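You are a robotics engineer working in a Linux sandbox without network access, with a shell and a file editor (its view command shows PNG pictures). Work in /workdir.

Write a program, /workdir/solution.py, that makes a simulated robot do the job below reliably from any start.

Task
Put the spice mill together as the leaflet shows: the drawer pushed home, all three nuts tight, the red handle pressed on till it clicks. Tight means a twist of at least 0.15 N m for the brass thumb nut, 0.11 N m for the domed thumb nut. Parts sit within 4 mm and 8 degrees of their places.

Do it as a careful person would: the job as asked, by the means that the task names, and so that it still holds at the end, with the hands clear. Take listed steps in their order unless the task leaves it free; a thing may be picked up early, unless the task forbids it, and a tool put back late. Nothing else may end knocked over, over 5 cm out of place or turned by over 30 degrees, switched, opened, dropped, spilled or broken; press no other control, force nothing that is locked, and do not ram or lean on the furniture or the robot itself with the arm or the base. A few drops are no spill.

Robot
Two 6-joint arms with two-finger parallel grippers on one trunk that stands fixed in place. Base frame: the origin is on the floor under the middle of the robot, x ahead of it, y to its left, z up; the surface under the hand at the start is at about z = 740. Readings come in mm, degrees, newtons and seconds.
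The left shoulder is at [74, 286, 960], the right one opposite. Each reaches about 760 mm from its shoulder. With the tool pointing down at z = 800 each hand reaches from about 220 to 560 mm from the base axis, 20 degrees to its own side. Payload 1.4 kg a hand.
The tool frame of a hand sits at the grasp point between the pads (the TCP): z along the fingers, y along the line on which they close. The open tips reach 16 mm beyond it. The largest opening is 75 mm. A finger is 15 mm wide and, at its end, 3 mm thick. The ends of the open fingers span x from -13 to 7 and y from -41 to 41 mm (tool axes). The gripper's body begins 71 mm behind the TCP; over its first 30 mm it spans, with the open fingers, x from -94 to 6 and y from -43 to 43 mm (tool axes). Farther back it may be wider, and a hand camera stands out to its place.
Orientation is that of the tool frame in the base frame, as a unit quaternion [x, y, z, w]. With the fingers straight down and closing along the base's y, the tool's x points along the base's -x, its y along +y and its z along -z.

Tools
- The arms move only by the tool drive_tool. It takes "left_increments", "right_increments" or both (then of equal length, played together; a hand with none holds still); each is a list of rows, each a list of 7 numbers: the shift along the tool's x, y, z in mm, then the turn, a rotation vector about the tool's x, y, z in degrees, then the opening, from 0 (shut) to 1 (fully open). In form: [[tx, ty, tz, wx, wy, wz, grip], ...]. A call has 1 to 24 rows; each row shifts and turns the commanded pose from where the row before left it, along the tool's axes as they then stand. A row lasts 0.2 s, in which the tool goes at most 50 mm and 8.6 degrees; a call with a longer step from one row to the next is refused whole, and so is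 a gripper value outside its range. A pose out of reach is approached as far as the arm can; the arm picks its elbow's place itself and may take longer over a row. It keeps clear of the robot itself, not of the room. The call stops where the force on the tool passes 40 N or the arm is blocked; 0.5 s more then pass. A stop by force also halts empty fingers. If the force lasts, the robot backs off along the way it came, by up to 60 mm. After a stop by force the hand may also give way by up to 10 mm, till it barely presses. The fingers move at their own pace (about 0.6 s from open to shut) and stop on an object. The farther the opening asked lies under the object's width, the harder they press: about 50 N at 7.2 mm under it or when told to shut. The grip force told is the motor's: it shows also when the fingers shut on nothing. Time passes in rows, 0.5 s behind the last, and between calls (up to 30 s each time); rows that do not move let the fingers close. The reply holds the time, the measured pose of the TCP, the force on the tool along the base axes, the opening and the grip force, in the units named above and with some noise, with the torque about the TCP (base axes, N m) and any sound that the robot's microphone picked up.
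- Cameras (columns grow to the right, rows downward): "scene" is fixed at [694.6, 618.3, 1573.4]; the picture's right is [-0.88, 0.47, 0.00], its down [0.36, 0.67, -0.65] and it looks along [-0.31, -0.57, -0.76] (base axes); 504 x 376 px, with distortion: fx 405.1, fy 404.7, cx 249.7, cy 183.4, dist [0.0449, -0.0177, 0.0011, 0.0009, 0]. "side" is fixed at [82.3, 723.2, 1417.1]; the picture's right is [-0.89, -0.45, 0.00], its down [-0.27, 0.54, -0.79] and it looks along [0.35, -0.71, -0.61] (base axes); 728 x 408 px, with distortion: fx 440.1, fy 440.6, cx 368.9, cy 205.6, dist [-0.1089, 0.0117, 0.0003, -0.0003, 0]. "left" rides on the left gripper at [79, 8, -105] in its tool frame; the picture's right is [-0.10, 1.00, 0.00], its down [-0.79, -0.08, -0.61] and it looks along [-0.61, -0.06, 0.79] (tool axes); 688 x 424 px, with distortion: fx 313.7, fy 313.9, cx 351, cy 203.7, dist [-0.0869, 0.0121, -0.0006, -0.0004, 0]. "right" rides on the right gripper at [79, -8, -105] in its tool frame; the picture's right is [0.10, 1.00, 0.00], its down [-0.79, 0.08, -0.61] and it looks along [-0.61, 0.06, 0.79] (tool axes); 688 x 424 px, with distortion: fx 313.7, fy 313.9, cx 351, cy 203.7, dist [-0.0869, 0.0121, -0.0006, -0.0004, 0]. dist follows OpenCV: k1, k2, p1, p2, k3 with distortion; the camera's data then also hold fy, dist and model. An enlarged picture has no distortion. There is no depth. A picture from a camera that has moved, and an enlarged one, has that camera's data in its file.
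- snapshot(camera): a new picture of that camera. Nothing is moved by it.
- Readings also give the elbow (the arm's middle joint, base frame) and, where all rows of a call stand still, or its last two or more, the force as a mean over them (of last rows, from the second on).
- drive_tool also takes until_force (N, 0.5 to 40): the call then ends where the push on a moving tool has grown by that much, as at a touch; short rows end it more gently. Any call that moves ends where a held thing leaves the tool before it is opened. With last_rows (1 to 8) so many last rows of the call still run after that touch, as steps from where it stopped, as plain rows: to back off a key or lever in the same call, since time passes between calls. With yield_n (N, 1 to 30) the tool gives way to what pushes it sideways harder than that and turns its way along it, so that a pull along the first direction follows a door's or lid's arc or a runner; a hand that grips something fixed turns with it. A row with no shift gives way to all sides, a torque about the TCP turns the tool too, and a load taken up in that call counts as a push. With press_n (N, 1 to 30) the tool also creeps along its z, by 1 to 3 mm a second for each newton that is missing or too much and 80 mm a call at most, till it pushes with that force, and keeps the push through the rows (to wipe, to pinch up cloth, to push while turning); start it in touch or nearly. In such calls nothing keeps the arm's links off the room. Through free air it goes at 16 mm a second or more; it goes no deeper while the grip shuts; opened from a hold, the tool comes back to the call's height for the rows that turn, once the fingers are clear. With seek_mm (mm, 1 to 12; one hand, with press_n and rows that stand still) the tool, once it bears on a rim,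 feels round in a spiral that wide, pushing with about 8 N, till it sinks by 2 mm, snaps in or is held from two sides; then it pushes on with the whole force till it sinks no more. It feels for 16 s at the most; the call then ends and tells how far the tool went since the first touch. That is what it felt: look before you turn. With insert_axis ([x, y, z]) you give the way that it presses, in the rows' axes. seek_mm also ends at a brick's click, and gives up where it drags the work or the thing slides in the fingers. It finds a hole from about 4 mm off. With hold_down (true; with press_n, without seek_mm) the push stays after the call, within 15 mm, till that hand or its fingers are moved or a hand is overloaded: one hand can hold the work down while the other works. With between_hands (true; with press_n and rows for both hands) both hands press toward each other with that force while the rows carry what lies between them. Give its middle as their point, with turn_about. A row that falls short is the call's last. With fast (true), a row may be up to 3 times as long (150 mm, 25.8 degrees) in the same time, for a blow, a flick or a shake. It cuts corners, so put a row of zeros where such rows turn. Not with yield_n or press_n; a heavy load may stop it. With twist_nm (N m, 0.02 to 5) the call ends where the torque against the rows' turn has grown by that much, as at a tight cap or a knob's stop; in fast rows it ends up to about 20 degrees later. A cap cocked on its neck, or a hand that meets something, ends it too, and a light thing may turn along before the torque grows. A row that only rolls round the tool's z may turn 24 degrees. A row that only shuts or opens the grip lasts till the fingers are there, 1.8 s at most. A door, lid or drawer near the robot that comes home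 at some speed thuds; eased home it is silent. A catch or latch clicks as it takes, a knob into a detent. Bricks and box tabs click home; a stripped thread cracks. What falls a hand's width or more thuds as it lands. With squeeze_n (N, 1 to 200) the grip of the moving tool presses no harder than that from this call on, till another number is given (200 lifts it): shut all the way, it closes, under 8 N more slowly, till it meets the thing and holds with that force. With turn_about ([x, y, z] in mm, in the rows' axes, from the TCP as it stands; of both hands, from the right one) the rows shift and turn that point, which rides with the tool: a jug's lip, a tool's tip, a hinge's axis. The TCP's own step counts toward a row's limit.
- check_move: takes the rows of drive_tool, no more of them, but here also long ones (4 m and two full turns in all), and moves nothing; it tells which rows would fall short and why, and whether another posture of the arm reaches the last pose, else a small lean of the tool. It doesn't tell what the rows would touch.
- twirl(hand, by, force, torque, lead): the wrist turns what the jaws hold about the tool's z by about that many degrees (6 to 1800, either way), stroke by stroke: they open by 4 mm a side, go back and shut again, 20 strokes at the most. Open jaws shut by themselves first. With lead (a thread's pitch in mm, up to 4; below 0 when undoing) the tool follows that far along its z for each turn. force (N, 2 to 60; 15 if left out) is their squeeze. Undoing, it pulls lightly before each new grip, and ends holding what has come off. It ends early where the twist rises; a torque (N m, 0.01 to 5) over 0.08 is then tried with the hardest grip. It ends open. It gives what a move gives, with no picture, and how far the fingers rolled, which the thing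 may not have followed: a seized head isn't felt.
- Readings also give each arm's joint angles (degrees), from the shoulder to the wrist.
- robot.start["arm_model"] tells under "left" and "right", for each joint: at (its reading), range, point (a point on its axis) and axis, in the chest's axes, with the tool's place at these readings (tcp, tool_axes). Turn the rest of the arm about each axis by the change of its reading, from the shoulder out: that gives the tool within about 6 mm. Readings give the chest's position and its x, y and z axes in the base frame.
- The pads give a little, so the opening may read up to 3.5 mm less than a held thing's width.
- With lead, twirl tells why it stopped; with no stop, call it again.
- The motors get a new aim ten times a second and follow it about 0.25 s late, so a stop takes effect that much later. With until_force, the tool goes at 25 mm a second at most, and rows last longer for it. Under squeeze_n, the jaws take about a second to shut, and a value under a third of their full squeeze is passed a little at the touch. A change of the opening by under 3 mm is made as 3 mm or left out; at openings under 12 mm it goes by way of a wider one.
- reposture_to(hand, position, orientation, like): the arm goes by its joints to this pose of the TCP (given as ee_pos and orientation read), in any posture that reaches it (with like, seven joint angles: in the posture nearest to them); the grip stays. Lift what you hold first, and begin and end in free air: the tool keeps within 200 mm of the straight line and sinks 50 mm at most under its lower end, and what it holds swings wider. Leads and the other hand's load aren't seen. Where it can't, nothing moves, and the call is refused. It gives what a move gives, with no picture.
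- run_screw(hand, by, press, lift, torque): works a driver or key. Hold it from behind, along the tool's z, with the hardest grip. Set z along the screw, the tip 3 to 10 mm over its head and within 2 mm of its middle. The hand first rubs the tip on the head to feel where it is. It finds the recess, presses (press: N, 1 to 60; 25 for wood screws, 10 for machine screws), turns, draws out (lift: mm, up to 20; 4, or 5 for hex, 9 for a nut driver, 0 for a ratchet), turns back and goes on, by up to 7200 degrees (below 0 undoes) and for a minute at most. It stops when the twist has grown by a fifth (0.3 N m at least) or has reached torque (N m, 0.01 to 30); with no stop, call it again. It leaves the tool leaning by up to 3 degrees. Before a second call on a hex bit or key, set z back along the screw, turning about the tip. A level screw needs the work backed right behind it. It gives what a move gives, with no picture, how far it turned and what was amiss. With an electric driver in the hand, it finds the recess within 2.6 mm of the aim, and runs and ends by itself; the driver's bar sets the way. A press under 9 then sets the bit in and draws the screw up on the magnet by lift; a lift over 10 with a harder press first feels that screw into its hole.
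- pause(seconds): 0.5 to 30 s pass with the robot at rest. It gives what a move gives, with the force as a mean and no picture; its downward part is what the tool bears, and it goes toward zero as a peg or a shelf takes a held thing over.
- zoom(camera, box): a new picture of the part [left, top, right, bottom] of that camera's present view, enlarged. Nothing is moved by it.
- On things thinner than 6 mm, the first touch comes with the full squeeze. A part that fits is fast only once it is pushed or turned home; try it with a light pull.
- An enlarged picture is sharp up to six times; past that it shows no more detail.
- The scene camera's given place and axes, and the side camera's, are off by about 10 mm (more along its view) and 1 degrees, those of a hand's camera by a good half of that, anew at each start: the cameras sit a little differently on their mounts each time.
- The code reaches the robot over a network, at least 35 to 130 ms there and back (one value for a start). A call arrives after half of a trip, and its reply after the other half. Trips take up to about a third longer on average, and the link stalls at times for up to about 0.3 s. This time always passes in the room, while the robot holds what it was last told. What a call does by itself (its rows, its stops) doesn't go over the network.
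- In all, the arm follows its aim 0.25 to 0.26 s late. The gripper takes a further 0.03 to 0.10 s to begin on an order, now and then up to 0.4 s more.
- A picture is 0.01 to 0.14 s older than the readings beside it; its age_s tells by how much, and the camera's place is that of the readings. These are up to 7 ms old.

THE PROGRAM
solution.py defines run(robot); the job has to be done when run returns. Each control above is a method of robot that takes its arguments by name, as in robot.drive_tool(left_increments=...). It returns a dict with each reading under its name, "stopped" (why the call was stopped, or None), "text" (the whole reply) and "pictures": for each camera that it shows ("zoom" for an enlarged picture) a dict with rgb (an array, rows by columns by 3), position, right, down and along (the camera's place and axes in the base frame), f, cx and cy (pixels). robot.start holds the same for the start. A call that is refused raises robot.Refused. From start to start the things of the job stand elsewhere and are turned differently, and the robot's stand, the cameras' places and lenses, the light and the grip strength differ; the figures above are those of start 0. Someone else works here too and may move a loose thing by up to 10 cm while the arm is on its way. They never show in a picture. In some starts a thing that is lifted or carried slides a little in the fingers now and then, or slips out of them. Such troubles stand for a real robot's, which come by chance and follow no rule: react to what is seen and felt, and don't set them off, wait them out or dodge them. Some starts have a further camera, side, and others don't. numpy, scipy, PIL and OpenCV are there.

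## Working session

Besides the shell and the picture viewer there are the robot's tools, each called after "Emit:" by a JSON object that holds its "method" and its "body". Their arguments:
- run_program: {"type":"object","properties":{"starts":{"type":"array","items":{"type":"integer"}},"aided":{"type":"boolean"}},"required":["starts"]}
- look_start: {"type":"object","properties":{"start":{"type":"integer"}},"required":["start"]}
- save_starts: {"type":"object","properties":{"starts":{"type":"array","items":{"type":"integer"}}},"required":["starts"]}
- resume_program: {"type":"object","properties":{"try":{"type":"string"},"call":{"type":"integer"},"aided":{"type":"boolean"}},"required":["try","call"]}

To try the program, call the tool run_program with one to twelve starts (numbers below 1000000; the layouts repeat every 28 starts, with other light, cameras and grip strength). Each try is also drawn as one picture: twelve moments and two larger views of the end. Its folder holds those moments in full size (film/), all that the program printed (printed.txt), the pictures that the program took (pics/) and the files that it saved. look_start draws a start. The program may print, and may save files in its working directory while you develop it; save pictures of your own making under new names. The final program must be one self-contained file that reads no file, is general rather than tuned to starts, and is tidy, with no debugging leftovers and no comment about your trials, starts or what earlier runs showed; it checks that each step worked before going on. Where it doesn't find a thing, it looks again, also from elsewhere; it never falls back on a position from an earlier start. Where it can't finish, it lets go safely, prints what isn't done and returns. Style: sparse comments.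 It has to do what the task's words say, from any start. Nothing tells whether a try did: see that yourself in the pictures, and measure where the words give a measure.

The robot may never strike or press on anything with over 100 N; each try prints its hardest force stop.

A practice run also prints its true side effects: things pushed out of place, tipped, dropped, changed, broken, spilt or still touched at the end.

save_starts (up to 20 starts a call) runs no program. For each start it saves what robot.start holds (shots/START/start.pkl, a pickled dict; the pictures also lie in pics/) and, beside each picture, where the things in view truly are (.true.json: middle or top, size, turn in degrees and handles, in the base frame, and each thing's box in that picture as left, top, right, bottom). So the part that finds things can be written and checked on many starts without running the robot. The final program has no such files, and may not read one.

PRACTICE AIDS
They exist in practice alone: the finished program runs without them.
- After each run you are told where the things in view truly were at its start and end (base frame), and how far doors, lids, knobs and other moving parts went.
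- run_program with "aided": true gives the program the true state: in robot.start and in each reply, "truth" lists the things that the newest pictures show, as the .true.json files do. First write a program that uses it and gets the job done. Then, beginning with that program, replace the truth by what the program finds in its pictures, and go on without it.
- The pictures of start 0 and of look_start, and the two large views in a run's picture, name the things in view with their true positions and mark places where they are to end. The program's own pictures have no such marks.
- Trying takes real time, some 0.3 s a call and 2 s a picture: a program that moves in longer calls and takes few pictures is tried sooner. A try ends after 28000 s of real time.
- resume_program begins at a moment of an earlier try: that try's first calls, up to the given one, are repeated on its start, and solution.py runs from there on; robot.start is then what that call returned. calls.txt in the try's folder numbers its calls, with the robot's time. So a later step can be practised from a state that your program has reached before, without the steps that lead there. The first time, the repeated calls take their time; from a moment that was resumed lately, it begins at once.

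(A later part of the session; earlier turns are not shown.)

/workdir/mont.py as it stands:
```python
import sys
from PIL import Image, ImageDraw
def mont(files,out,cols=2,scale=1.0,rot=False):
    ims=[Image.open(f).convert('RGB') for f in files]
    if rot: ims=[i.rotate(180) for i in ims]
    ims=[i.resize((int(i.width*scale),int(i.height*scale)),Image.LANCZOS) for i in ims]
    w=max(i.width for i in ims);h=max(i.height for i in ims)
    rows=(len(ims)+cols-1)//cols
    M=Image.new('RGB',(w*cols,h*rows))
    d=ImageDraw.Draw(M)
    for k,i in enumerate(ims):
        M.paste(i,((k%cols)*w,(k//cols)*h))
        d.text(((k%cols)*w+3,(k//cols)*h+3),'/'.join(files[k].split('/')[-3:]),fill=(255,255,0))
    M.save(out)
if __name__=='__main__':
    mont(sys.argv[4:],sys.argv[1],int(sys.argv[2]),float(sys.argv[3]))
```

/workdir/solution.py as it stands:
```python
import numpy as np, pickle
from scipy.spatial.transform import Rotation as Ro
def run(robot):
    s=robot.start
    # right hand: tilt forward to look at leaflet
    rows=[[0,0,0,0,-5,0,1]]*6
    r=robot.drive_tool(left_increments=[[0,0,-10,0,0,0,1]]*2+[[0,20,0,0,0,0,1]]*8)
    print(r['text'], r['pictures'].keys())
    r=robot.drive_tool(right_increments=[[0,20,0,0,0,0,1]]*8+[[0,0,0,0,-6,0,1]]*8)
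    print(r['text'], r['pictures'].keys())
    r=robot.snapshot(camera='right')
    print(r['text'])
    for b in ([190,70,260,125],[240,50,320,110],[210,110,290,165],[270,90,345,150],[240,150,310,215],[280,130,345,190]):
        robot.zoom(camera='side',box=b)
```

View /tmp/m.png

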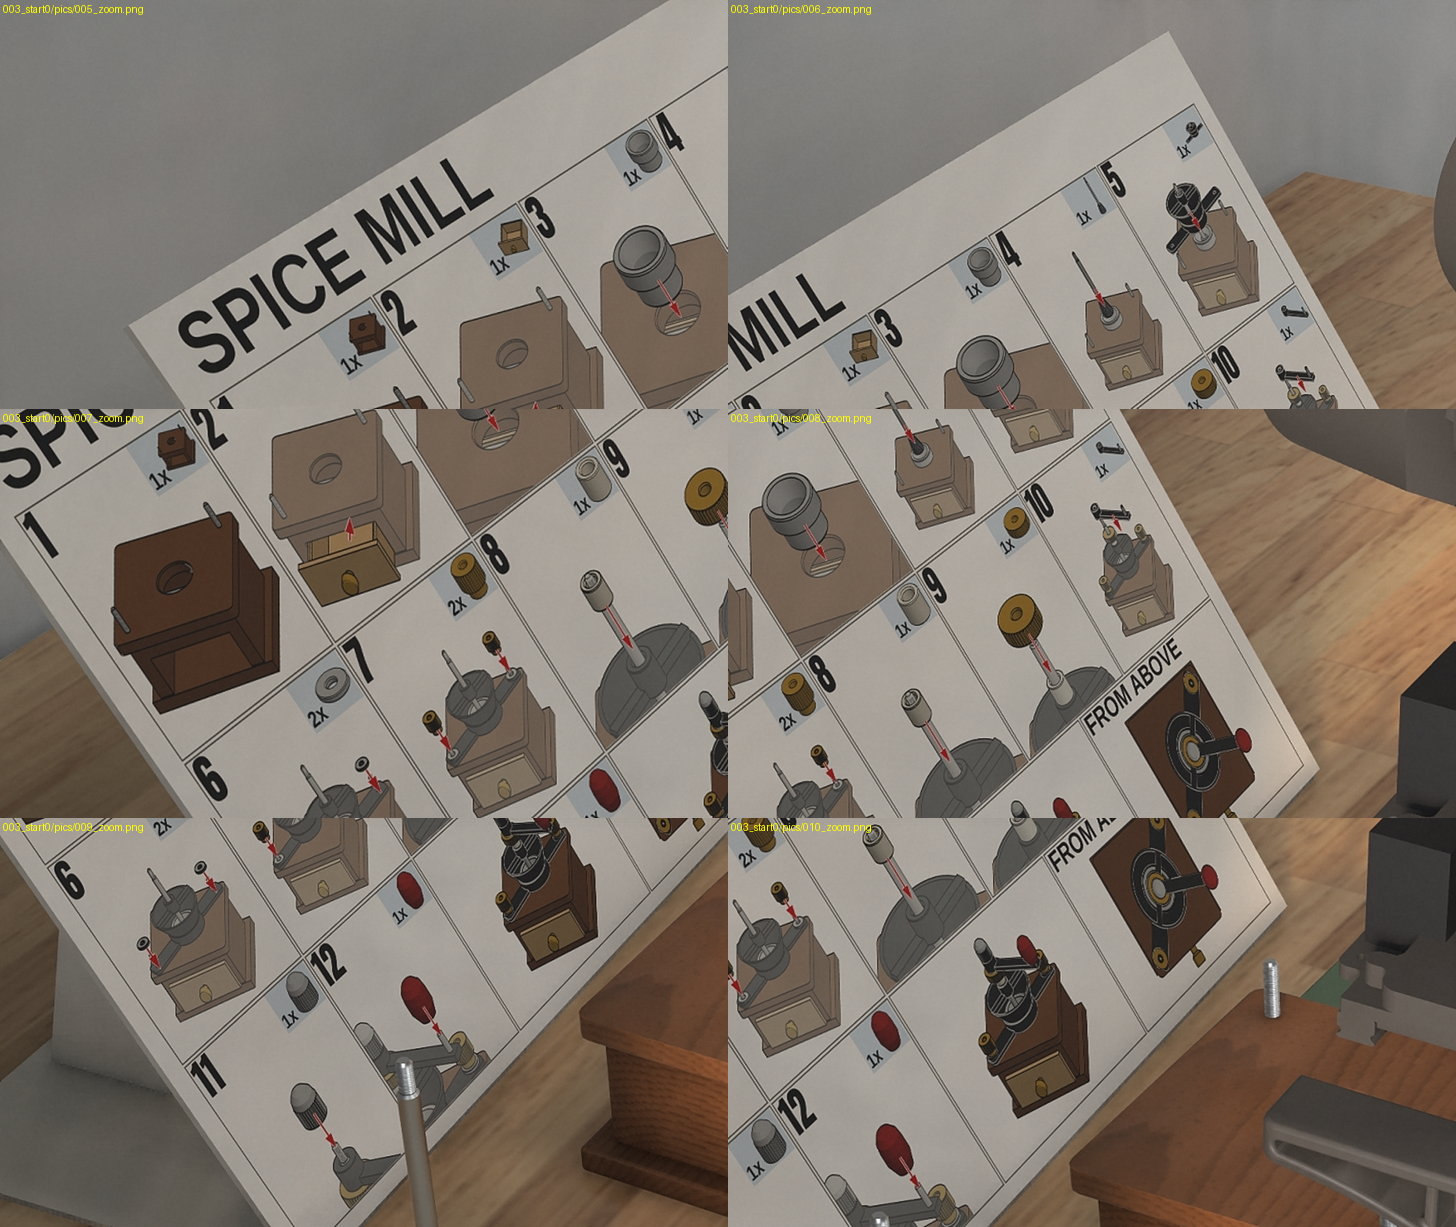

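```bash
cd /workdir; cat > tt.py <<'E'
import json,glob,sys,pickle
import numpy as np
D={}
for s in sorted(int(x.split('/')[1]) for x in glob.glob('shots/*')):
    seen={}
    for f in glob.glob(f'shots/{s}/pics/*.true.json'):
        for t in json.load(open(f))['things']:
            seen[(t['name'],tuple(t['centre']))]=t
    for (n,c),t in seen.items(): D.setdefault(n,[]).append((s,t))
for n,l in D.items():
    print(n)
    for s,t in l: print('  ',s,[int(x) for x in t['centre']],[int(x) for x in t['size']],'yaw',int(t['yaw']),'tilt',t['tilt'],[int(x) for x in t['foot_top_z']], {k:v for k,v in t.items() if k not in('name','centre','size','yaw','tilt','foot_top_z','box')} or '')
E
python3 tt.py; python3 mont.py /tmp/m.png 3 1 shots/{1,2,3,4,5,6,7,8,9}/pics/000_scene.png
```

```text
wooden mill body
   0 [534, -60, 790] [144, 142, 100] yaw -90 tilt 0 [740, 840] 
   1 [573, -106, 790] [144, 142, 100] yaw -94 tilt 0 [740, 840] 
   2 [480, -154, 790] [144, 142, 100] yaw -90 tilt 0 [740, 840] 
   3 [484, -110, 790] [144, 142, 100] yaw -90 tilt 0 [740, 840] 
   4 [440, -21, 790] [144, 142, 100] yaw -106 tilt 0 [740, 840] 
   5 [508, -93, 790] [144, 142, 100] yaw -94 tilt 0 [740, 840] 
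   6 [452, -216, 790] [144, 142, 100] yaw -62 tilt 0 [740, 840] 
   7 [596, -133, 790] [144, 142, 100] yaw -91 tilt 0 [740, 840] 
   8 [423, -34, 790] [144, 142, 100] yaw -89 tilt 0 [740, 840] 
   9 [524, -66, 790] [144, 142, 100] yaw -90 tilt 0 [740, 840] 
   10 [538, -240, 790] [144, 142, 100] yaw -83 tilt 0 [740, 840] 
   11 [524, -196, 790] [144, 142, 100] yaw -96 tilt 0 [740, 840] 
   12 [487, -19, 790] [144, 142, 100] yaw -83 tilt 0 [740, 840] 
   13 [552, -146, 790] [144, 142, 100] yaw -101 tilt 0 [740, 840] 
mill drawer
   0 [483, -446, 771] [106, 128, 42] yaw -4 tilt 0 [750, 792] 
   1 [420, -442, 771] [106, 128, 42] yaw -24 tilt 0 [750, 792] 
   2 [386, -557, 771] [106, 128, 42] yaw 139 tilt 0 [750, 792] 
   3 [319, -308, 771] [106, 128, 42] yaw 171 tilt 0 [750, 792] 
   4 [308, -341, 771] [106, 128, 42] yaw 80 tilt 0 [750, 792] 
   5 [326, -369, 771] [106, 128, 42] yaw 15 tilt 0 [750, 792] 
   6 [370, -646, 771] [106, 128, 42] yaw 8 tilt 0 [750, 792] 
   7 [449, -529, 771] [106, 128, 42] yaw -46 tilt 0 [750, 792] 
   8 [251, -484, 771] [106, 128, 42] yaw 89 tilt 0 [750, 792] 
   9 [433, -460, 771] [106, 128, 42] yaw 85 tilt 0 [750, 792] 
   10 [397, -622, 771] [106, 128, 42] yaw -21 tilt 0 [750, 792] 
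   11 [450, -618, 771] [106, 128, 42] yaw 101 tilt 0 [750, 792] 
   12 [322, -434, 771] [106, 128, 42] yaw 27 tilt 0 [750, 792] 
   13 [413, -411, 771] [106, 128, 42] yaw -22 tilt 0 [750, 792] 
ring burr
   0 [319, 209, 759] [49, 49, 28] yaw 174 tilt 16 [738, 780] 
   1 [512, 47, 764] [49, 49, 28] yaw -117 tilt 0 [750, 778] 
   2 [353, -244, 754] [49, 49, 28] yaw -125 tilt 0 [740, 768] 
   3 [416, 18, 759] [49, 49, 28] yaw -74 tilt 18 [736, 782] 
   4 [299, -21, 754] [49, 49, 28] yaw 39 tilt 0 [740, 768] 
   5 [260, -17, 754] [49, 49, 28] yaw -46 tilt 0 [740, 768] 
   6 [265, 78, 754] [49, 49, 28] yaw -158 tilt 0 [740, 768] 
   7 [510, 309, 764] [49, 49, 28] yaw -25 tilt 0 [750, 778] 
   8 [388, 98, 764] [49, 49, 28] yaw -104 tilt 0 [750, 778] 
   9 [320, 149, 759] [49, 49, 28] yaw -84 tilt 17 [738, 780] 
   10 [434, 215, 764] [49, 49, 28] yaw -2 tilt 0 [750, 778] 
   11 [394, -264, 754] [49, 49, 28] yaw -28 tilt 0 [740, 768] 
   12 [430, 211, 764] [49, 49, 28] yaw -100 tilt 0 [750, 778] 
   13 [557, 261, 764] [49, 49, 28] yaw -125 tilt 0 [750, 778] 
burr spindle
   0 [589, 130, 814] [27, 27, 124] yaw -90 tilt 0 [752, 876] 
   1 [642, 88, 814] [27, 27, 124] yaw -89 tilt 0 [752, 876] 
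   2 [539, 30, 814] [27, 27, 124] yaw -90 tilt 0 [752, 876] 
   3 [539, 80, 814] [27, 27, 124] yaw -90 tilt 0 [752, 876] 
   4 [485, 180, 814] [27, 27, 124] yaw -92 tilt 0 [752, 876] 
   5 [542, 92, 814] [27, 27, 124] yaw -91 tilt 0 [752, 876] 
   6 [539, -20, 814] [27, 27, 124] yaw -90 tilt 0 [752, 876] 
   7 [642, 73, 814] [27, 27, 124] yaw -90 tilt 0 [752, 876] 
   8 [497, 137, 814] [27, 27, 124] yaw -89 tilt 0 [752, 876] 
   9 [589, 130, 814] [27, 27, 124] yaw -90 tilt 0 [752, 876] 
   10 [589, -20, 814] [27, 27, 124] yaw -90 tilt 0 [752, 876] 
   11 [589, -15, 814] [27, 27, 124] yaw -91 tilt 0 [752, 876] 
   12 [539, 180, 814] [27, 27, 124] yaw -90 tilt 0 [752, 876] 
   13 [589, 30, 814] [27, 27, 124] yaw -90 tilt 0 [752, 876] 
iron hopper
   0 [471, 352, 775] [176, 84, 50] yaw 81 tilt 0 [750, 800] 
   1 [554, 312, 775] [176, 84, 50] yaw 74 tilt 0 [750, 800] 
   2 [497, 229, 775] [176, 84, 50] yaw -26 tilt 0 [750, 800] 
   3 [574, 237, 775] [176, 84, 50] yaw 35 tilt 0 [750, 800] 
   4 [428, 392, 775] [176, 84, 50] yaw -76 tilt 0 [750, 800] 
   5 [591, 211, 775] [176, 84, 50] yaw 169 tilt 0 [750, 800] 
   6 [555, 115, 775] [176, 84, 50] yaw -61 tilt 0 [750, 800] 
   7 [677, 255, 775] [176, 84, 50] yaw -74 tilt 0 [750, 800] 
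   8 [408, 364, 775] [176, 84, 50] yaw 168 tilt 0 [750, 800] 
   9 [635, 274, 775] [176, 84, 50] yaw -128 tilt 0 [750, 800] 
   10 [534, 120, 775] [176, 84, 50] yaw 0 tilt 0 [750, 800] 
   11 [523, 144, 775] [176, 84, 50] yaw 5 tilt 0 [750, 800] 
   12 [576, 317, 775] [176, 84, 50] yaw -84 tilt 0 [750, 800] 
   13 [534, 170, 775] [176, 84, 50] yaw 0 tilt 0 [750, 800] 
washer
   0 [379, 215, 759] [21, 21, 3] yaw -90 tilt 0 [758, 761] 
   0 [379, 275, 759] [21, 21, 3] yaw -90 tilt 0 [758, 761] 
   1 [431, 170, 759] [21, 21, 3] yaw -89 tilt 0 [758, 761] 
   1 [430, 230, 759] [21, 21, 3] yaw -89 tilt 0 [758, 761] 
   2 [329, 115, 759] [21, 21, 3] yaw -90 tilt 0 [758, 761] 
   2 [329, 175, 759] [21, 21, 3] yaw -90 tilt 0 [758, 761] 
   3 [329, 165, 759] [21, 21, 3] yaw -90 tilt 0 [758, 761] 
   3 [329, 225, 759] [21, 21, 3] yaw -90 tilt 0 [758, 761] 
   4 [278, 271, 759] [21, 21, 3] yaw -92 tilt 0 [758, 761] 
   4 [279, 331, 759] [21, 21, 3] yaw -92 tilt 0 [758, 761] 
   5 [333, 180, 759] [21, 21, 3] yaw -91 tilt 0 [758, 761] 
   5 [334, 240, 759] [21, 21, 3] yaw -91 tilt 0 [758, 761] 
   6 [329, 65, 759] [21, 21, 3] yaw -90 tilt 0 [758, 761] 
   6 [329, 125, 759] [21, 21, 3] yaw -90 tilt 0 [758, 761] 
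   7 [432, 160, 759] [21, 21, 3] yaw -90 tilt 0 [758, 761] 
   7 [432, 220, 759] [21, 21, 3] yaw -90 tilt 0 [758, 761] 
   8 [285, 219, 759] [21, 21, 3] yaw -89 tilt 0 [758, 761] 
   8 [284, 279, 759] [21, 21, 3] yaw -89 tilt 0 [758, 761] 
   9 [379, 215, 759] [21, 21, 3] yaw -90 tilt 0 [758, 761] 
   9 [379, 275, 759] [21, 21, 3] yaw -90 tilt 0 [758, 761] 
   10 [379, 65, 759] [21, 21, 3] yaw -90 tilt 0 [758, 761] 
   10 [379, 125, 759] [21, 21, 3] yaw -90 tilt 0 [758, 761] 
   11 [380, 73, 759] [21, 21, 3] yaw -91 tilt 0 [758, 761] 
   11 [381, 133, 759] [21, 21, 3] yaw -91 tilt 0 [758, 761] 
   12 [329, 265, 759] [21, 21, 3] yaw -90 tilt 0 [758, 761] 
   12 [329, 325, 759] [21, 21, 3] yaw -90 tilt 0 [758, 761] 
   13 [379, 115, 759] [21, 21, 3] yaw -90 tilt 0 [758, 761] 
   13 [379, 175, 759] [21, 21, 3] yaw -90 tilt 0 [758, 761] 
white spacer
   0 [306, -415, 746] [16, 16, 12] yaw -67 tilt 0 [740, 752] 
   1 [629, -307, 756] [16, 16, 12] yaw -85 tilt 0 [750, 762] 
   2 [571, -257, 746] [16, 16, 12] yaw -131 tilt 0 [740, 752] 
   3 [333, -150, 746] [16, 16, 12] yaw -54 tilt 0 [740, 752] 
   4 [298, -241, 756] [16, 16, 12] yaw -147 tilt 0 [750, 762] 
   5 [382, -152, 746] [16, 16, 12] yaw -126 tilt 0 [740, 752] 
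   6 [543, -536, 756] [16, 16, 12] yaw 54 tilt 0 [750, 762] 
   7 [610, -416, 756] [16, 16, 12] yaw 80 tilt 0 [750, 762] 
   8 [294, -165, 746] [16, 16, 12] yaw 98 tilt 0 [740, 752] 
   9 [521, -215, 756] [16, 16, 12] yaw 131 tilt 0 [750, 762] 
   10 [647, -443, 746] [16, 16, 12] yaw -76 tilt 180 [740, 752] 
   11 [550, -640, 756] [16, 16, 12] yaw -91 tilt 0 [750, 762] 
   12 [316, 42, 746] [16, 16, 12] yaw 130 tilt 0 [740, 752] 
   13 [636, -383, 756] [16, 16, 12] yaw 152 tilt 0 [750, 762] 
brass setting wheel
   0 [459, -250, 754] [34, 34, 9] yaw 72 tilt 0 [750, 759] 
   1 [440, -185, 744] [34, 34, 9] yaw -118 tilt 0 [740, 749] 
   2 [563, -490, 754] [34, 34, 9] yaw 92 tilt 0 [750, 759] 
   3 [440, -618, 744] [34, 34, 9] yaw -27 tilt 0 [740, 749] 
   4 [346, -471, 749] [34, 34, 9] yaw -96 tilt 18 [739, 759] 
   5 [352, -201, 744] [34, 34, 9] yaw 98 tilt 0 [740, 749] 
   6 [272, -594, 744] [34, 34, 9] yaw 156 tilt 0 [740, 749] 
   7 [456, -405, 754] [34, 34, 9] yaw -121 tilt 0 [750, 759] 
   8 [213, -167, 744] [34, 34, 9] yaw 144 tilt 0 [740, 749] 
   9 [632, -448, 754] [34, 34, 9] yaw 100 tilt 0 [750, 759] 
   10 [433, -422, 754] [34, 34, 9] yaw -90 tilt 0 [750, 759] 
   11 [581, -431, 754] [34, 34, 9] yaw -33 tilt 0 [750, 759] 
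   12 [558, -261, 754] [34, 34, 9] yaw -71 tilt 0 [750, 759] 
   13 [346, -96, 744] [34, 34, 9] yaw 17 tilt 0 [740, 749] 
iron crank
   0 [514, -307, 771] [107, 22, 24] yaw -90 tilt 0 [759, 783] 
   1 [564, -357, 771] [107, 22, 24] yaw -90 tilt 0 [759, 783] 
   2 [464, -407, 771] [107, 22, 24] yaw -90 tilt 0 [759, 783] 
   3 [466, -341, 771] [107, 22, 24] yaw -91 tilt 0 [759, 783] 
   4 [414, -257, 771] [107, 22, 24] yaw -90 tilt 0 [759, 783] 
   5 [464, -357, 771] [107, 22, 24] yaw -90 tilt 0 [759, 783] 
   6 [464, -457, 771] [107, 22, 24] yaw -90 tilt 0 [759, 783] 
   7 [555, -349, 771] [107, 22, 24] yaw -94 tilt 0 [759, 783] 
   8 [414, -307, 771] [107, 22, 24] yaw -90 tilt 0 [759, 783] 
   9 [514, -307, 771] [107, 22, 24] yaw -90 tilt 0 [759, 783] 
   10 [492, -453, 771] [107, 22, 24] yaw -87 tilt 0 [759, 783] 
   11 [514, -457, 771] [107, 22, 24] yaw -90 tilt 0 [759, 783] 
   12 [446, -253, 771] [107, 22, 24] yaw -91 tilt 0 [759, 783] 
   13 [511, -408, 771] [107, 22, 24] yaw -91 tilt 0 [759, 783] 
brass thumb nut
   0 [317, -149, 750] [23, 23, 20] yaw 134 tilt 0 [740, 760] 
   0 [459, 41, 750] [23, 23, 20] yaw 18 tilt 0 [740, 760] 
   1 [596, 108, 760] [23, 23, 20] yaw -84 tilt 0 [750, 770] 
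   1 [473, 128, 760] [23, 23, 20] yaw 96 tilt 0 [750, 770] 
   2 [247, 0, 750] [23, 23, 20] yaw -43 tilt 0 [740, 760] 
   2 [446, 98, 760] [23, 23, 20] yaw 110 tilt 0 [750, 770] 
   3 [341, -43, 750] [23, 23, 20] yaw 28 tilt 0 [740, 760] 
   3 [410, 143, 760] [23, 23, 20] yaw 104 tilt 0 [750, 770] 
   4 [227, -16, 750] [23, 23, 20] yaw 104 tilt 0 [740, 760] 
   4 [326, 287, 760] [23, 23, 20] yaw -102 tilt 0 [750, 770] 
   5 [278, 185, 750] [23, 23, 20] yaw -41 tilt 0 [740, 760] 
   5 [490, 334, 760] [23, 23, 20] yaw 26 tilt 0 [750, 770] 
   6 [437, 47, 760] [23, 23, 20] yaw 25 tilt 0 [750, 770] 
   6 [277, 159, 750] [23, 23, 20] yaw 13 tilt 0 [740, 760] 
   7 [659, -8, 750] [23, 23, 20] yaw -49 tilt 0 [740, 760] 
   7 [427, -166, 750] [23, 23, 20] yaw -5 tilt 0 [740, 760] 
   8 [258, -77, 750] [23, 23, 20] yaw 84 tilt 0 [740, 760] 
   8 [534, 206, 760] [23, 23, 20] yaw 146 tilt 0 [750, 770] 
   9 [493, 189, 760] [23, 23, 20] yaw -120 tilt 0 [750, 770] 
   9 [365, 11, 750] [23, 23, 20] yaw -50 tilt 0 [740, 760] 
   10 [310, -172, 750] [23, 23, 20] yaw -19 tilt 0 [740, 760] 
   10 [421, -148, 750] [23, 23, 20] yaw -133 tilt 0 [740, 760] 
   11 [486, -325, 750] [23, 23, 20] yaw 29 tilt 0 [740, 760] 
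   11 [511, -87, 750] [23, 23, 20] yaw 7 tilt 0 [740, 760] 
   12 [335, -6, 750] [23, 23, 20] yaw -88 tilt 0 [740, 760] 
   12 [272, 243, 750] [23, 23, 20] yaw -114 tilt 0 [740, 760] 
   13 [572, 78, 760] [23, 23, 20] yaw 10 tilt 0 [750, 770] 
   13 [408, -45, 750] [23, 23, 20] yaw 163 tilt 0 [740, 760] 
domed thumb nut
   0 [441, -570, 751] [22, 22, 23] yaw -61 tilt 90 [736, 767] 
   1 [376, -210, 751] [22, 22, 23] yaw 1 tilt 0 [740, 763] 
   2 [512, -328, 761] [22, 22, 23] yaw 33 tilt 0 [750, 773] 
   3 [559, -377, 761] [22, 22, 23] yaw -23 tilt 0 [750, 773] 
   4 [458, -185, 761] [22, 22, 23] yaw 152 tilt 0 [750, 773] 
   5 [504, -496, 762] [22, 22, 23] yaw 133 tilt 0 [750, 773] 
   6 [305, -266, 751] [22, 22, 23] yaw 32 tilt 0 [740, 763] 
   7 [482, -97, 751] [22, 22, 23] yaw 103 tilt 0 [740, 763] 
   8 [475, -247, 761] [22, 22, 23] yaw -28 tilt 0 [750, 773] 
   9 [306, -313, 751] [22, 22, 23] yaw 129 tilt 0 [740, 763] 
   10 [371, -368, 761] [22, 22, 23] yaw -87 tilt 0 [750, 773] 
   11 [303, -229, 751] [22, 22, 23] yaw 83 tilt 0 [740, 763] 
   12 [349, -271, 761] [22, 22, 23] yaw -13 tilt 0 [750, 773] 
   13 [405, -241, 751] [22, 22, 23] yaw -33 tilt 0 [740, 763] 
red crank handle
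   0 [494, -174, 753] [26, 26, 33] yaw -166 tilt 90 [740, 766] 
   1 [408, -327, 763] [26, 26, 33] yaw 44 tilt 90 [748, 778] 
   2 [530, -426, 763] [26, 26, 33] yaw -102 tilt 90 [750, 776] 
   3 [515, -401, 763] [26, 26, 33] yaw 92 tilt 90 [748, 778] 
   4 [315, -103, 753] [26, 26, 33] yaw 106 tilt 90 [740, 766] 
   5 [456, -273, 763] [26, 26, 33] yaw -50 tilt 90 [748, 778] 
   6 [366, -428, 763] [26, 26, 33] yaw -86 tilt 90 [748, 778] 
   7 [505, -253, 763] [26, 26, 33] yaw 71 tilt 90 [750, 776] 
   8 [428, -188, 753] [26, 26, 33] yaw 171 tilt 87 [736, 770] 
   9 [622, -334, 763] [26, 26, 33] yaw 31 tilt 90 [750, 776] 
   10 [556, -625, 763] [26, 26, 33] yaw -8 tilt 90 [748, 778] 
   11 [582, -546, 763] [26, 26, 33] yaw 117 tilt 90 [750, 776] 
   12 [464, -556, 753] [26, 26, 33] yaw -82 tilt 90 [739, 767] 
   13 [587, -266, 753] [26, 26, 33] yaw 106 tilt 90 [738, 768] 
green parts board
   0 [489, -355, 749] [300, 300, 19] yaw -90 tilt 0 [740, 759] 
   1 [539, -405, 749] [300, 300, 19] yaw -90 tilt 0 [740, 759] 
   2 [439, -455, 749] [300, 300, 19] yaw -90 tilt 0 [740, 759] 
   3 [440, -388, 749] [300, 300, 19] yaw -91 tilt 0 [740, 759] 
   4 [389, -305, 749] [300, 300, 19] yaw -90 tilt 0 [740, 759] 
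   5 [439, -405, 749] [300, 300, 19] yaw -90 tilt 0 [740, 759] 
   6 [439, -505, 749] [300, 300, 19] yaw -90 tilt 0 [740, 759] 
   7 [527, -395, 749] [300, 300, 19] yaw -94 tilt 0 [740, 759] 
   8 [389, -355, 749] [300, 300, 19] yaw -90 tilt 0 [740, 759] 
   9 [489, -355, 749] [300, 300, 19] yaw -90 tilt 0 [740, 759] 
   10 [470, -502, 749] [300, 300, 19] yaw -87 tilt 0 [740, 759] 
   11 [489, -505, 749] [300, 300, 19] yaw -90 tilt 0 [740, 759] 
   12 [420, -300, 749] [300, 300, 19] yaw -91 tilt 0 [740, 759] 
   13 [486, -455, 749] [300, 300, 19] yaw -91 tilt 0 [740, 759] 
cream parts board
   0 [489, 235, 760] [300, 300, 40] yaw -90 tilt 0 [740, 780] 
   1 [541, 191, 760] [300, 300, 40] yaw -89 tilt 0 [740, 780] 
   2 [439, 135, 760] [300, 300, 40] yaw -90 tilt 0 [740, 780] 
   3 [439, 185, 760] [300, 300, 40] yaw -90 tilt 0 [740, 780] 
   4 [388, 288, 760] [300, 300, 40] yaw -92 tilt 0 [740, 780] 
   5 [444, 198, 760] [300, 300, 40] yaw -91 tilt 0 [740, 780] 
   6 [439, 85, 760] [300, 300, 40] yaw -90 tilt 0 [740, 780] 
   7 [542, 179, 760] [300, 300, 40] yaw -90 tilt 0 [740, 780] 
   8 [395, 240, 760] [300, 300, 40] yaw -89 tilt 0 [740, 780] 
   9 [489, 235, 760] [300, 300, 40] yaw -90 tilt 0 [740, 780] 
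   10 [489, 85, 760] [300, 300, 40] yaw -90 tilt 0 [740, 780] 
   11 [491, 92, 760] [300, 300, 40] yaw -91 tilt 0 [740, 780] 
   12 [439, 285, 760] [300, 300, 40] yaw -90 tilt 0 [740, 780] 
   13 [489, 135, 760] [300, 300, 40] yaw -90 tilt 0 [740, 780] 
```

View /tmp/m.png

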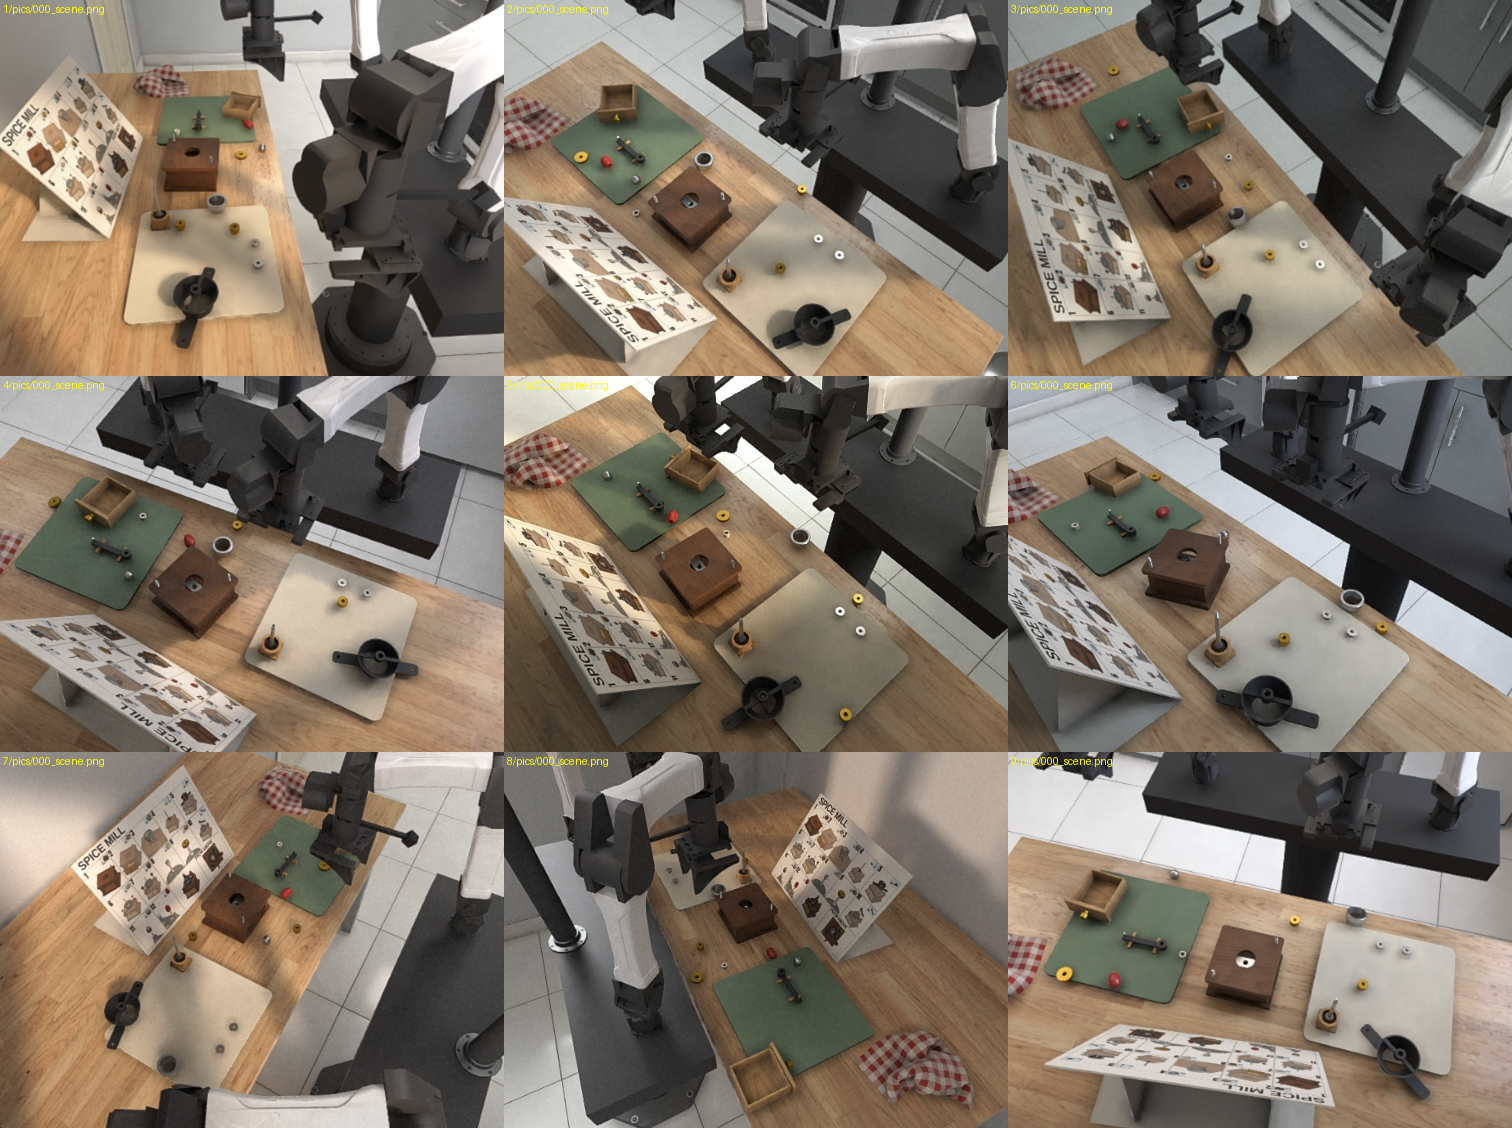

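```bash
cd /workdir; mkdir -p dev; cat > dev/base.py <<'E'
import numpy as np, pickle, time
from scipy.spatial.transform import Rotation as Ro
def rot(v): return Ro.from_rotvec(v,degrees=True).as_matrix()
def rv(R): return Ro.from_matrix(R).as_rotvec(degrees=True)
DOWN=np.diag([-1.,1,-1])
def down(yaw=0,pitch=0): return rot([0,0,yaw])@DOWN@rot([0,pitch,0])
class Bot:
    def __init__(s,robot):
        s.r=robot; s.last=dict(robot.start); s.grip={'left':1,'right':1}; s.log=[]; s.n=0
    def call(s,name,**k):
        r=getattr(s.r,name)(**k)
        s.n+=1
        s.last.update(r); return r
    def pose(s,h):
        return np.array(s.last[h+'_ee_pos'],float),Ro.from_quat(s.last[h+'_orientation']).as_matrix()
    def move(s,h,p,R,step=35,grip=None,**k):
        if grip is not None: s.grip[h]=grip
        p0,R0=s.pose(h)
        w=rv(R0.T@R); n=int(max(1,np.ceil(np.linalg.norm(p-p0)/step),np.ceil(np.linalg.norm(w)/8)))
        rows=[]
        for i in range(n):
            Ri=R0@rot(w*i/n)
            rows.append([*(Ri.T@(np.array(p)-p0)/n),*(w/n),s.grip[h]])
        while rows:
            r=s.call('drive_tool',**{h+'_increments':[[float(x) for x in q] for q in rows[:24]]},**k); rows=rows[24:]
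            if r['stopped']: print('stopped',r['stopped']); break
        return r
    def shot(s,h,tag,box=None):
        r=s.call('snapshot',camera=h) if box is None else s.call('zoom',camera=h,box=[float(b) for b in box])
        pic=list(r['pictures'].values())[0]
        s.log.append(dict(tag=tag,hand=h,box=box,pic=pic,read={k:v for k,v in s.last.items() if k!='pictures'}))
        return pic
    def save(s,name='log.pkl'):
        pickle.dump(s.log,open(name,'wb'))
    def truth(s,name):
        return [t for t in s.r.start['truth'] if t['name']==name]
def proj(pic,P):
    d=np.array(P)-pic['position']
    x,y,z=d@pic['right'],d@pic['down'],d@pic['along']
    return np.array([pic['cx']+pic['f']*x/z,pic['cy']+pic['f']*y/z])
E
cat > dev/e1.py <<'E'
def run(robot):
    b=Bot(robot); t0=time.time()
    b.move('left',[300,300,950],down())
    for name,h,dist,half in [('iron hopper','left',70,150),('washer','left',50,50),('ring burr','left',60,70),('burr spindle','left',130,110),
        ('wooden mill body','right',130,150),('brass thumb nut','right',50,50),('red crank handle','right',110,50),('brass setting wheel','right',50,60),('iron crank','right',60,110),('mill drawer','right',80,140),('domed thumb nut','right',50,50),('white spacer','right',50,50)]:
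        c=np.array(b.truth(name)[0]['centre'])
        if name=='wooden mill body': b.move('left',[300,300,950],down())
        sh=np.array([60,300 if h=='left' else -300])
        az=np.degrees(np.arctan2(*(c[:2]-sh)[::-1]))
        for yaw,back in ((az,0.75),(az+70,0.0)):
            R=down(yaw)
            p=c+[0,0,dist]+R[:,0]*dist*back
            p0,_=b.pose(h)
            b.move(h,[p0[0],p0[1],930],b.pose(h)[1])
            b.move(h,[p[0],p[1],930],R)
            b.move(h,p,R)
            pic=b.shot(h,name)
            u=proj(pic,c)
            hw=half*1.2;hh=hw*424/688
            box=[max(0,u[0]-hw),max(0,u[1]-hh),min(688,u[0]+hw),min(424,u[1]+hh)]
            b.shot(h,name,box)
            print(name,np.round(p),b.pose(h)[0],round(time.time()-t0,1))
    b.save()
E
cat dev/base.py dev/e1.py > solution.py
```

```text
(no output)
```

Emit:
{"method": "run_program", "body": {"starts": [0], "aided": true}}

```text
start 0: the program ran to its end; ended at 121 s after 122 calls; force stops 0; side effects: none; picture: runs/004_start0/film.png
truly, at the start (base frame, mm): wooden mill body middle [534.0, -60.0, 790.0], turned -90.0 degrees; mill drawer middle [483.0, -446.0, 771.0], turned -4.0 degrees; ring burr middle [319.0, 209.0, 759.0], turned 174.0 degrees; burr spindle middle [589.0, 130.0, 814.0], turned -90.0 degrees; iron hopper middle [471.0, 352.0, 775.0], turned 81.0 degrees; washer middle [379.0, 215.0, 759.0], turned -90.0 degrees; washer middle [379.0, 275.0, 759.0], turned -90.0 degrees; white spacer middle [306.0, -415.0, 746.0], turned -67.0 degrees; brass setting wheel middle [459.0, -250.0, 754.0], turned 72.0 degrees; iron crank middle [514.0, -307.0, 771.0], turned -90.0 degrees; brass thumb nut middle [317.0, -149.0, 750.0],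 turned 134.0 degrees; brass thumb nut middle [459.0, 41.0, 750.0], turned 18.0 degrees; domed thumb nut middle [441.0, -570.0, 751.0], turned -61.0 degrees; red crank handle middle [494.0, -174.0, 753.0], turned -166.0 degrees; green parts board middle [489.0, -355.0, 749.0], turned -90.0 degrees; cream parts board middle [489.0, 235.0, 760.0], turned -90.0 degrees
truly, at the end (base frame, mm): wooden mill body middle [534.0, -60.0, 790.0], turned -90.0 degrees; mill drawer middle [483.0, -446.0, 771.0], turned -4.0 degrees; ring burr middle [319.0, 209.0, 759.0], turned 174.0 degrees; burr spindle middle [589.0, 130.0, 814.0], turned -90.0 degrees; iron hopper middle [471.0, 352.0, 775.0], turned 81.0 degrees; washer middle [379.0, 215.0, 759.0], turned -90.0 degrees; washer middle [379.0, 275.0, 759.0], turned -90.0 degrees; white spacer middle [306.0, -415.0, 746.0], turned -67.0 degrees; brass setting wheel middle [459.0, -250.0, 754.0], turned 72.0 degrees; iron crank middle [514.0, -307.0, 771.0], turned -90.0 degrees; brass thumb nut middle [317.0, -149.0, 750.0], turned 134.0 degrees; brass thumb nut middle [459.0, 41.0, 750.0], turned 18.0 degrees; domed thumb nut middle [441.0, -570.0, 751.0], turned -61.0 degrees; red crank handle middle [494.0, -174.0, 753.0], turned -166.0 degrees; green parts board middle [489.0, -355.0, 749.0], turned -90.0 degrees; cream parts board middle [489.0, 235.0, 760.0], turned -90.0 degrees
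iron hopper [419. 345. 845.] [423.7 345.3 845.8] 9.8
iron hopper [471. 352. 845.] [469.  352.7 847.1] 19.4
washer [343. 225. 809.] [342.9 224.2 808.5] 28.7
washer [379. 215. 809.] [380.3 214.7 811.2] 36.6
ring burr [277. 224. 819.] [275.8 222.9 819.8] 46.8
ring burr [319. 209. 819.] [320.9 208.2 820.5] 55.8
burr spindle [496. 160. 944.] [476.3 166.5 935.5] 64.9
burr spindle [589. 130. 944.] [482.7 163.5 927.8] 70.4
wooden mill body [ 447. -104.  920.] [ 447.1 -103.4  923.2] 81.4
wooden mill body [534. -60. 920.] [ 457.6 -100.3  926.5] 87.8
brass thumb nut [ 285. -168.  800.] [ 284.9 -167.5  798.1] 96.7
brass thumb nut [ 317. -149.  800.] [ 317.3 -145.8  801.5] 106.8
red crank handle [ 415. -197.  863.] [ 416.  -196.7  865.7] 116.6
red crank handle [ 494. -174.  863.] [ 495.4 -176.   863.9] 123.8
brass setting wheel [ 422. -255.  804.] [ 424.9 -257.1  805.4] 133.9
brass setting wheel [ 459. -250.  804.] [ 460.5 -249.1  805.3] 142.9
iron crank [ 469. -306.  831.] [ 468.8 -304.4  831.1] 153.6
iron crank [ 514. -307.  831.] [ 513.5 -306.4  834. ] 163.5
mill drawer [ 426. -426.  851.] [ 427.5 -426.4  856.4] 171.2
mill drawer [ 483. -446.  851.] [ 484.  -445.7  852.7] 180.8
domed thumb nut [ 410. -548.  801.] [ 410.8 -548.4  802.9] 191.8
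domed thumb nut [ 441. -570.  801.] [ 440.  -569.4  803. ] 200.2
white spacer [ 272. -399.  796.] [ 276.1 -396.   796.4] 210.3
white spacer [ 306. -415.  796.] [ 305.  -412.9  798.3] 220.8
```

```bash
cd /workdir; ls runs/*; ls runs/004*/pics | head -30
```

```text
runs/002_start0:
calls.txt
film
film.png
pics
printed.txt
solution.py

runs/003_start0:
calls.txt
film
film.png
pics
printed.txt
solution.py

runs/004_start0:
calls.txt
film
film.png
log.pkl
pics
printed.txt
solution.py
000_left.json
000_left.png
000_right.json
000_right.png
000_scene.json
000_scene.png
000_side.json
000_side.png
006_left.json
006_left.png
007_zoom.json
007_zoom.png
012_left.json
012_left.png
013_zoom.json
013_zoom.png
018_left.json
018_left.png
019_zoom.json
019_zoom.png
024_left.json
024_left.png
025_zoom.json
025_zoom.png
030_left.json
030_left.png
031_zoom.json
031_zoom.png
036_left.json
036_left.png
```

```bash
cd /workdir; Z=(runs/004_start0/pics/*zoom.png); python3 mont.py /tmp/m.png 2 1 ${Z[@]:0:6}; python3 mont.py /tmp/m2.png 2 1 ${Z[@]:6:6};  python3 mont.py /tmp/m3.png 2 1 ${Z[@]:12:6};  python3 mont.py /tmp/m4.png 2 1 ${Z[@]:18:6}
```

```text
(no output)
```

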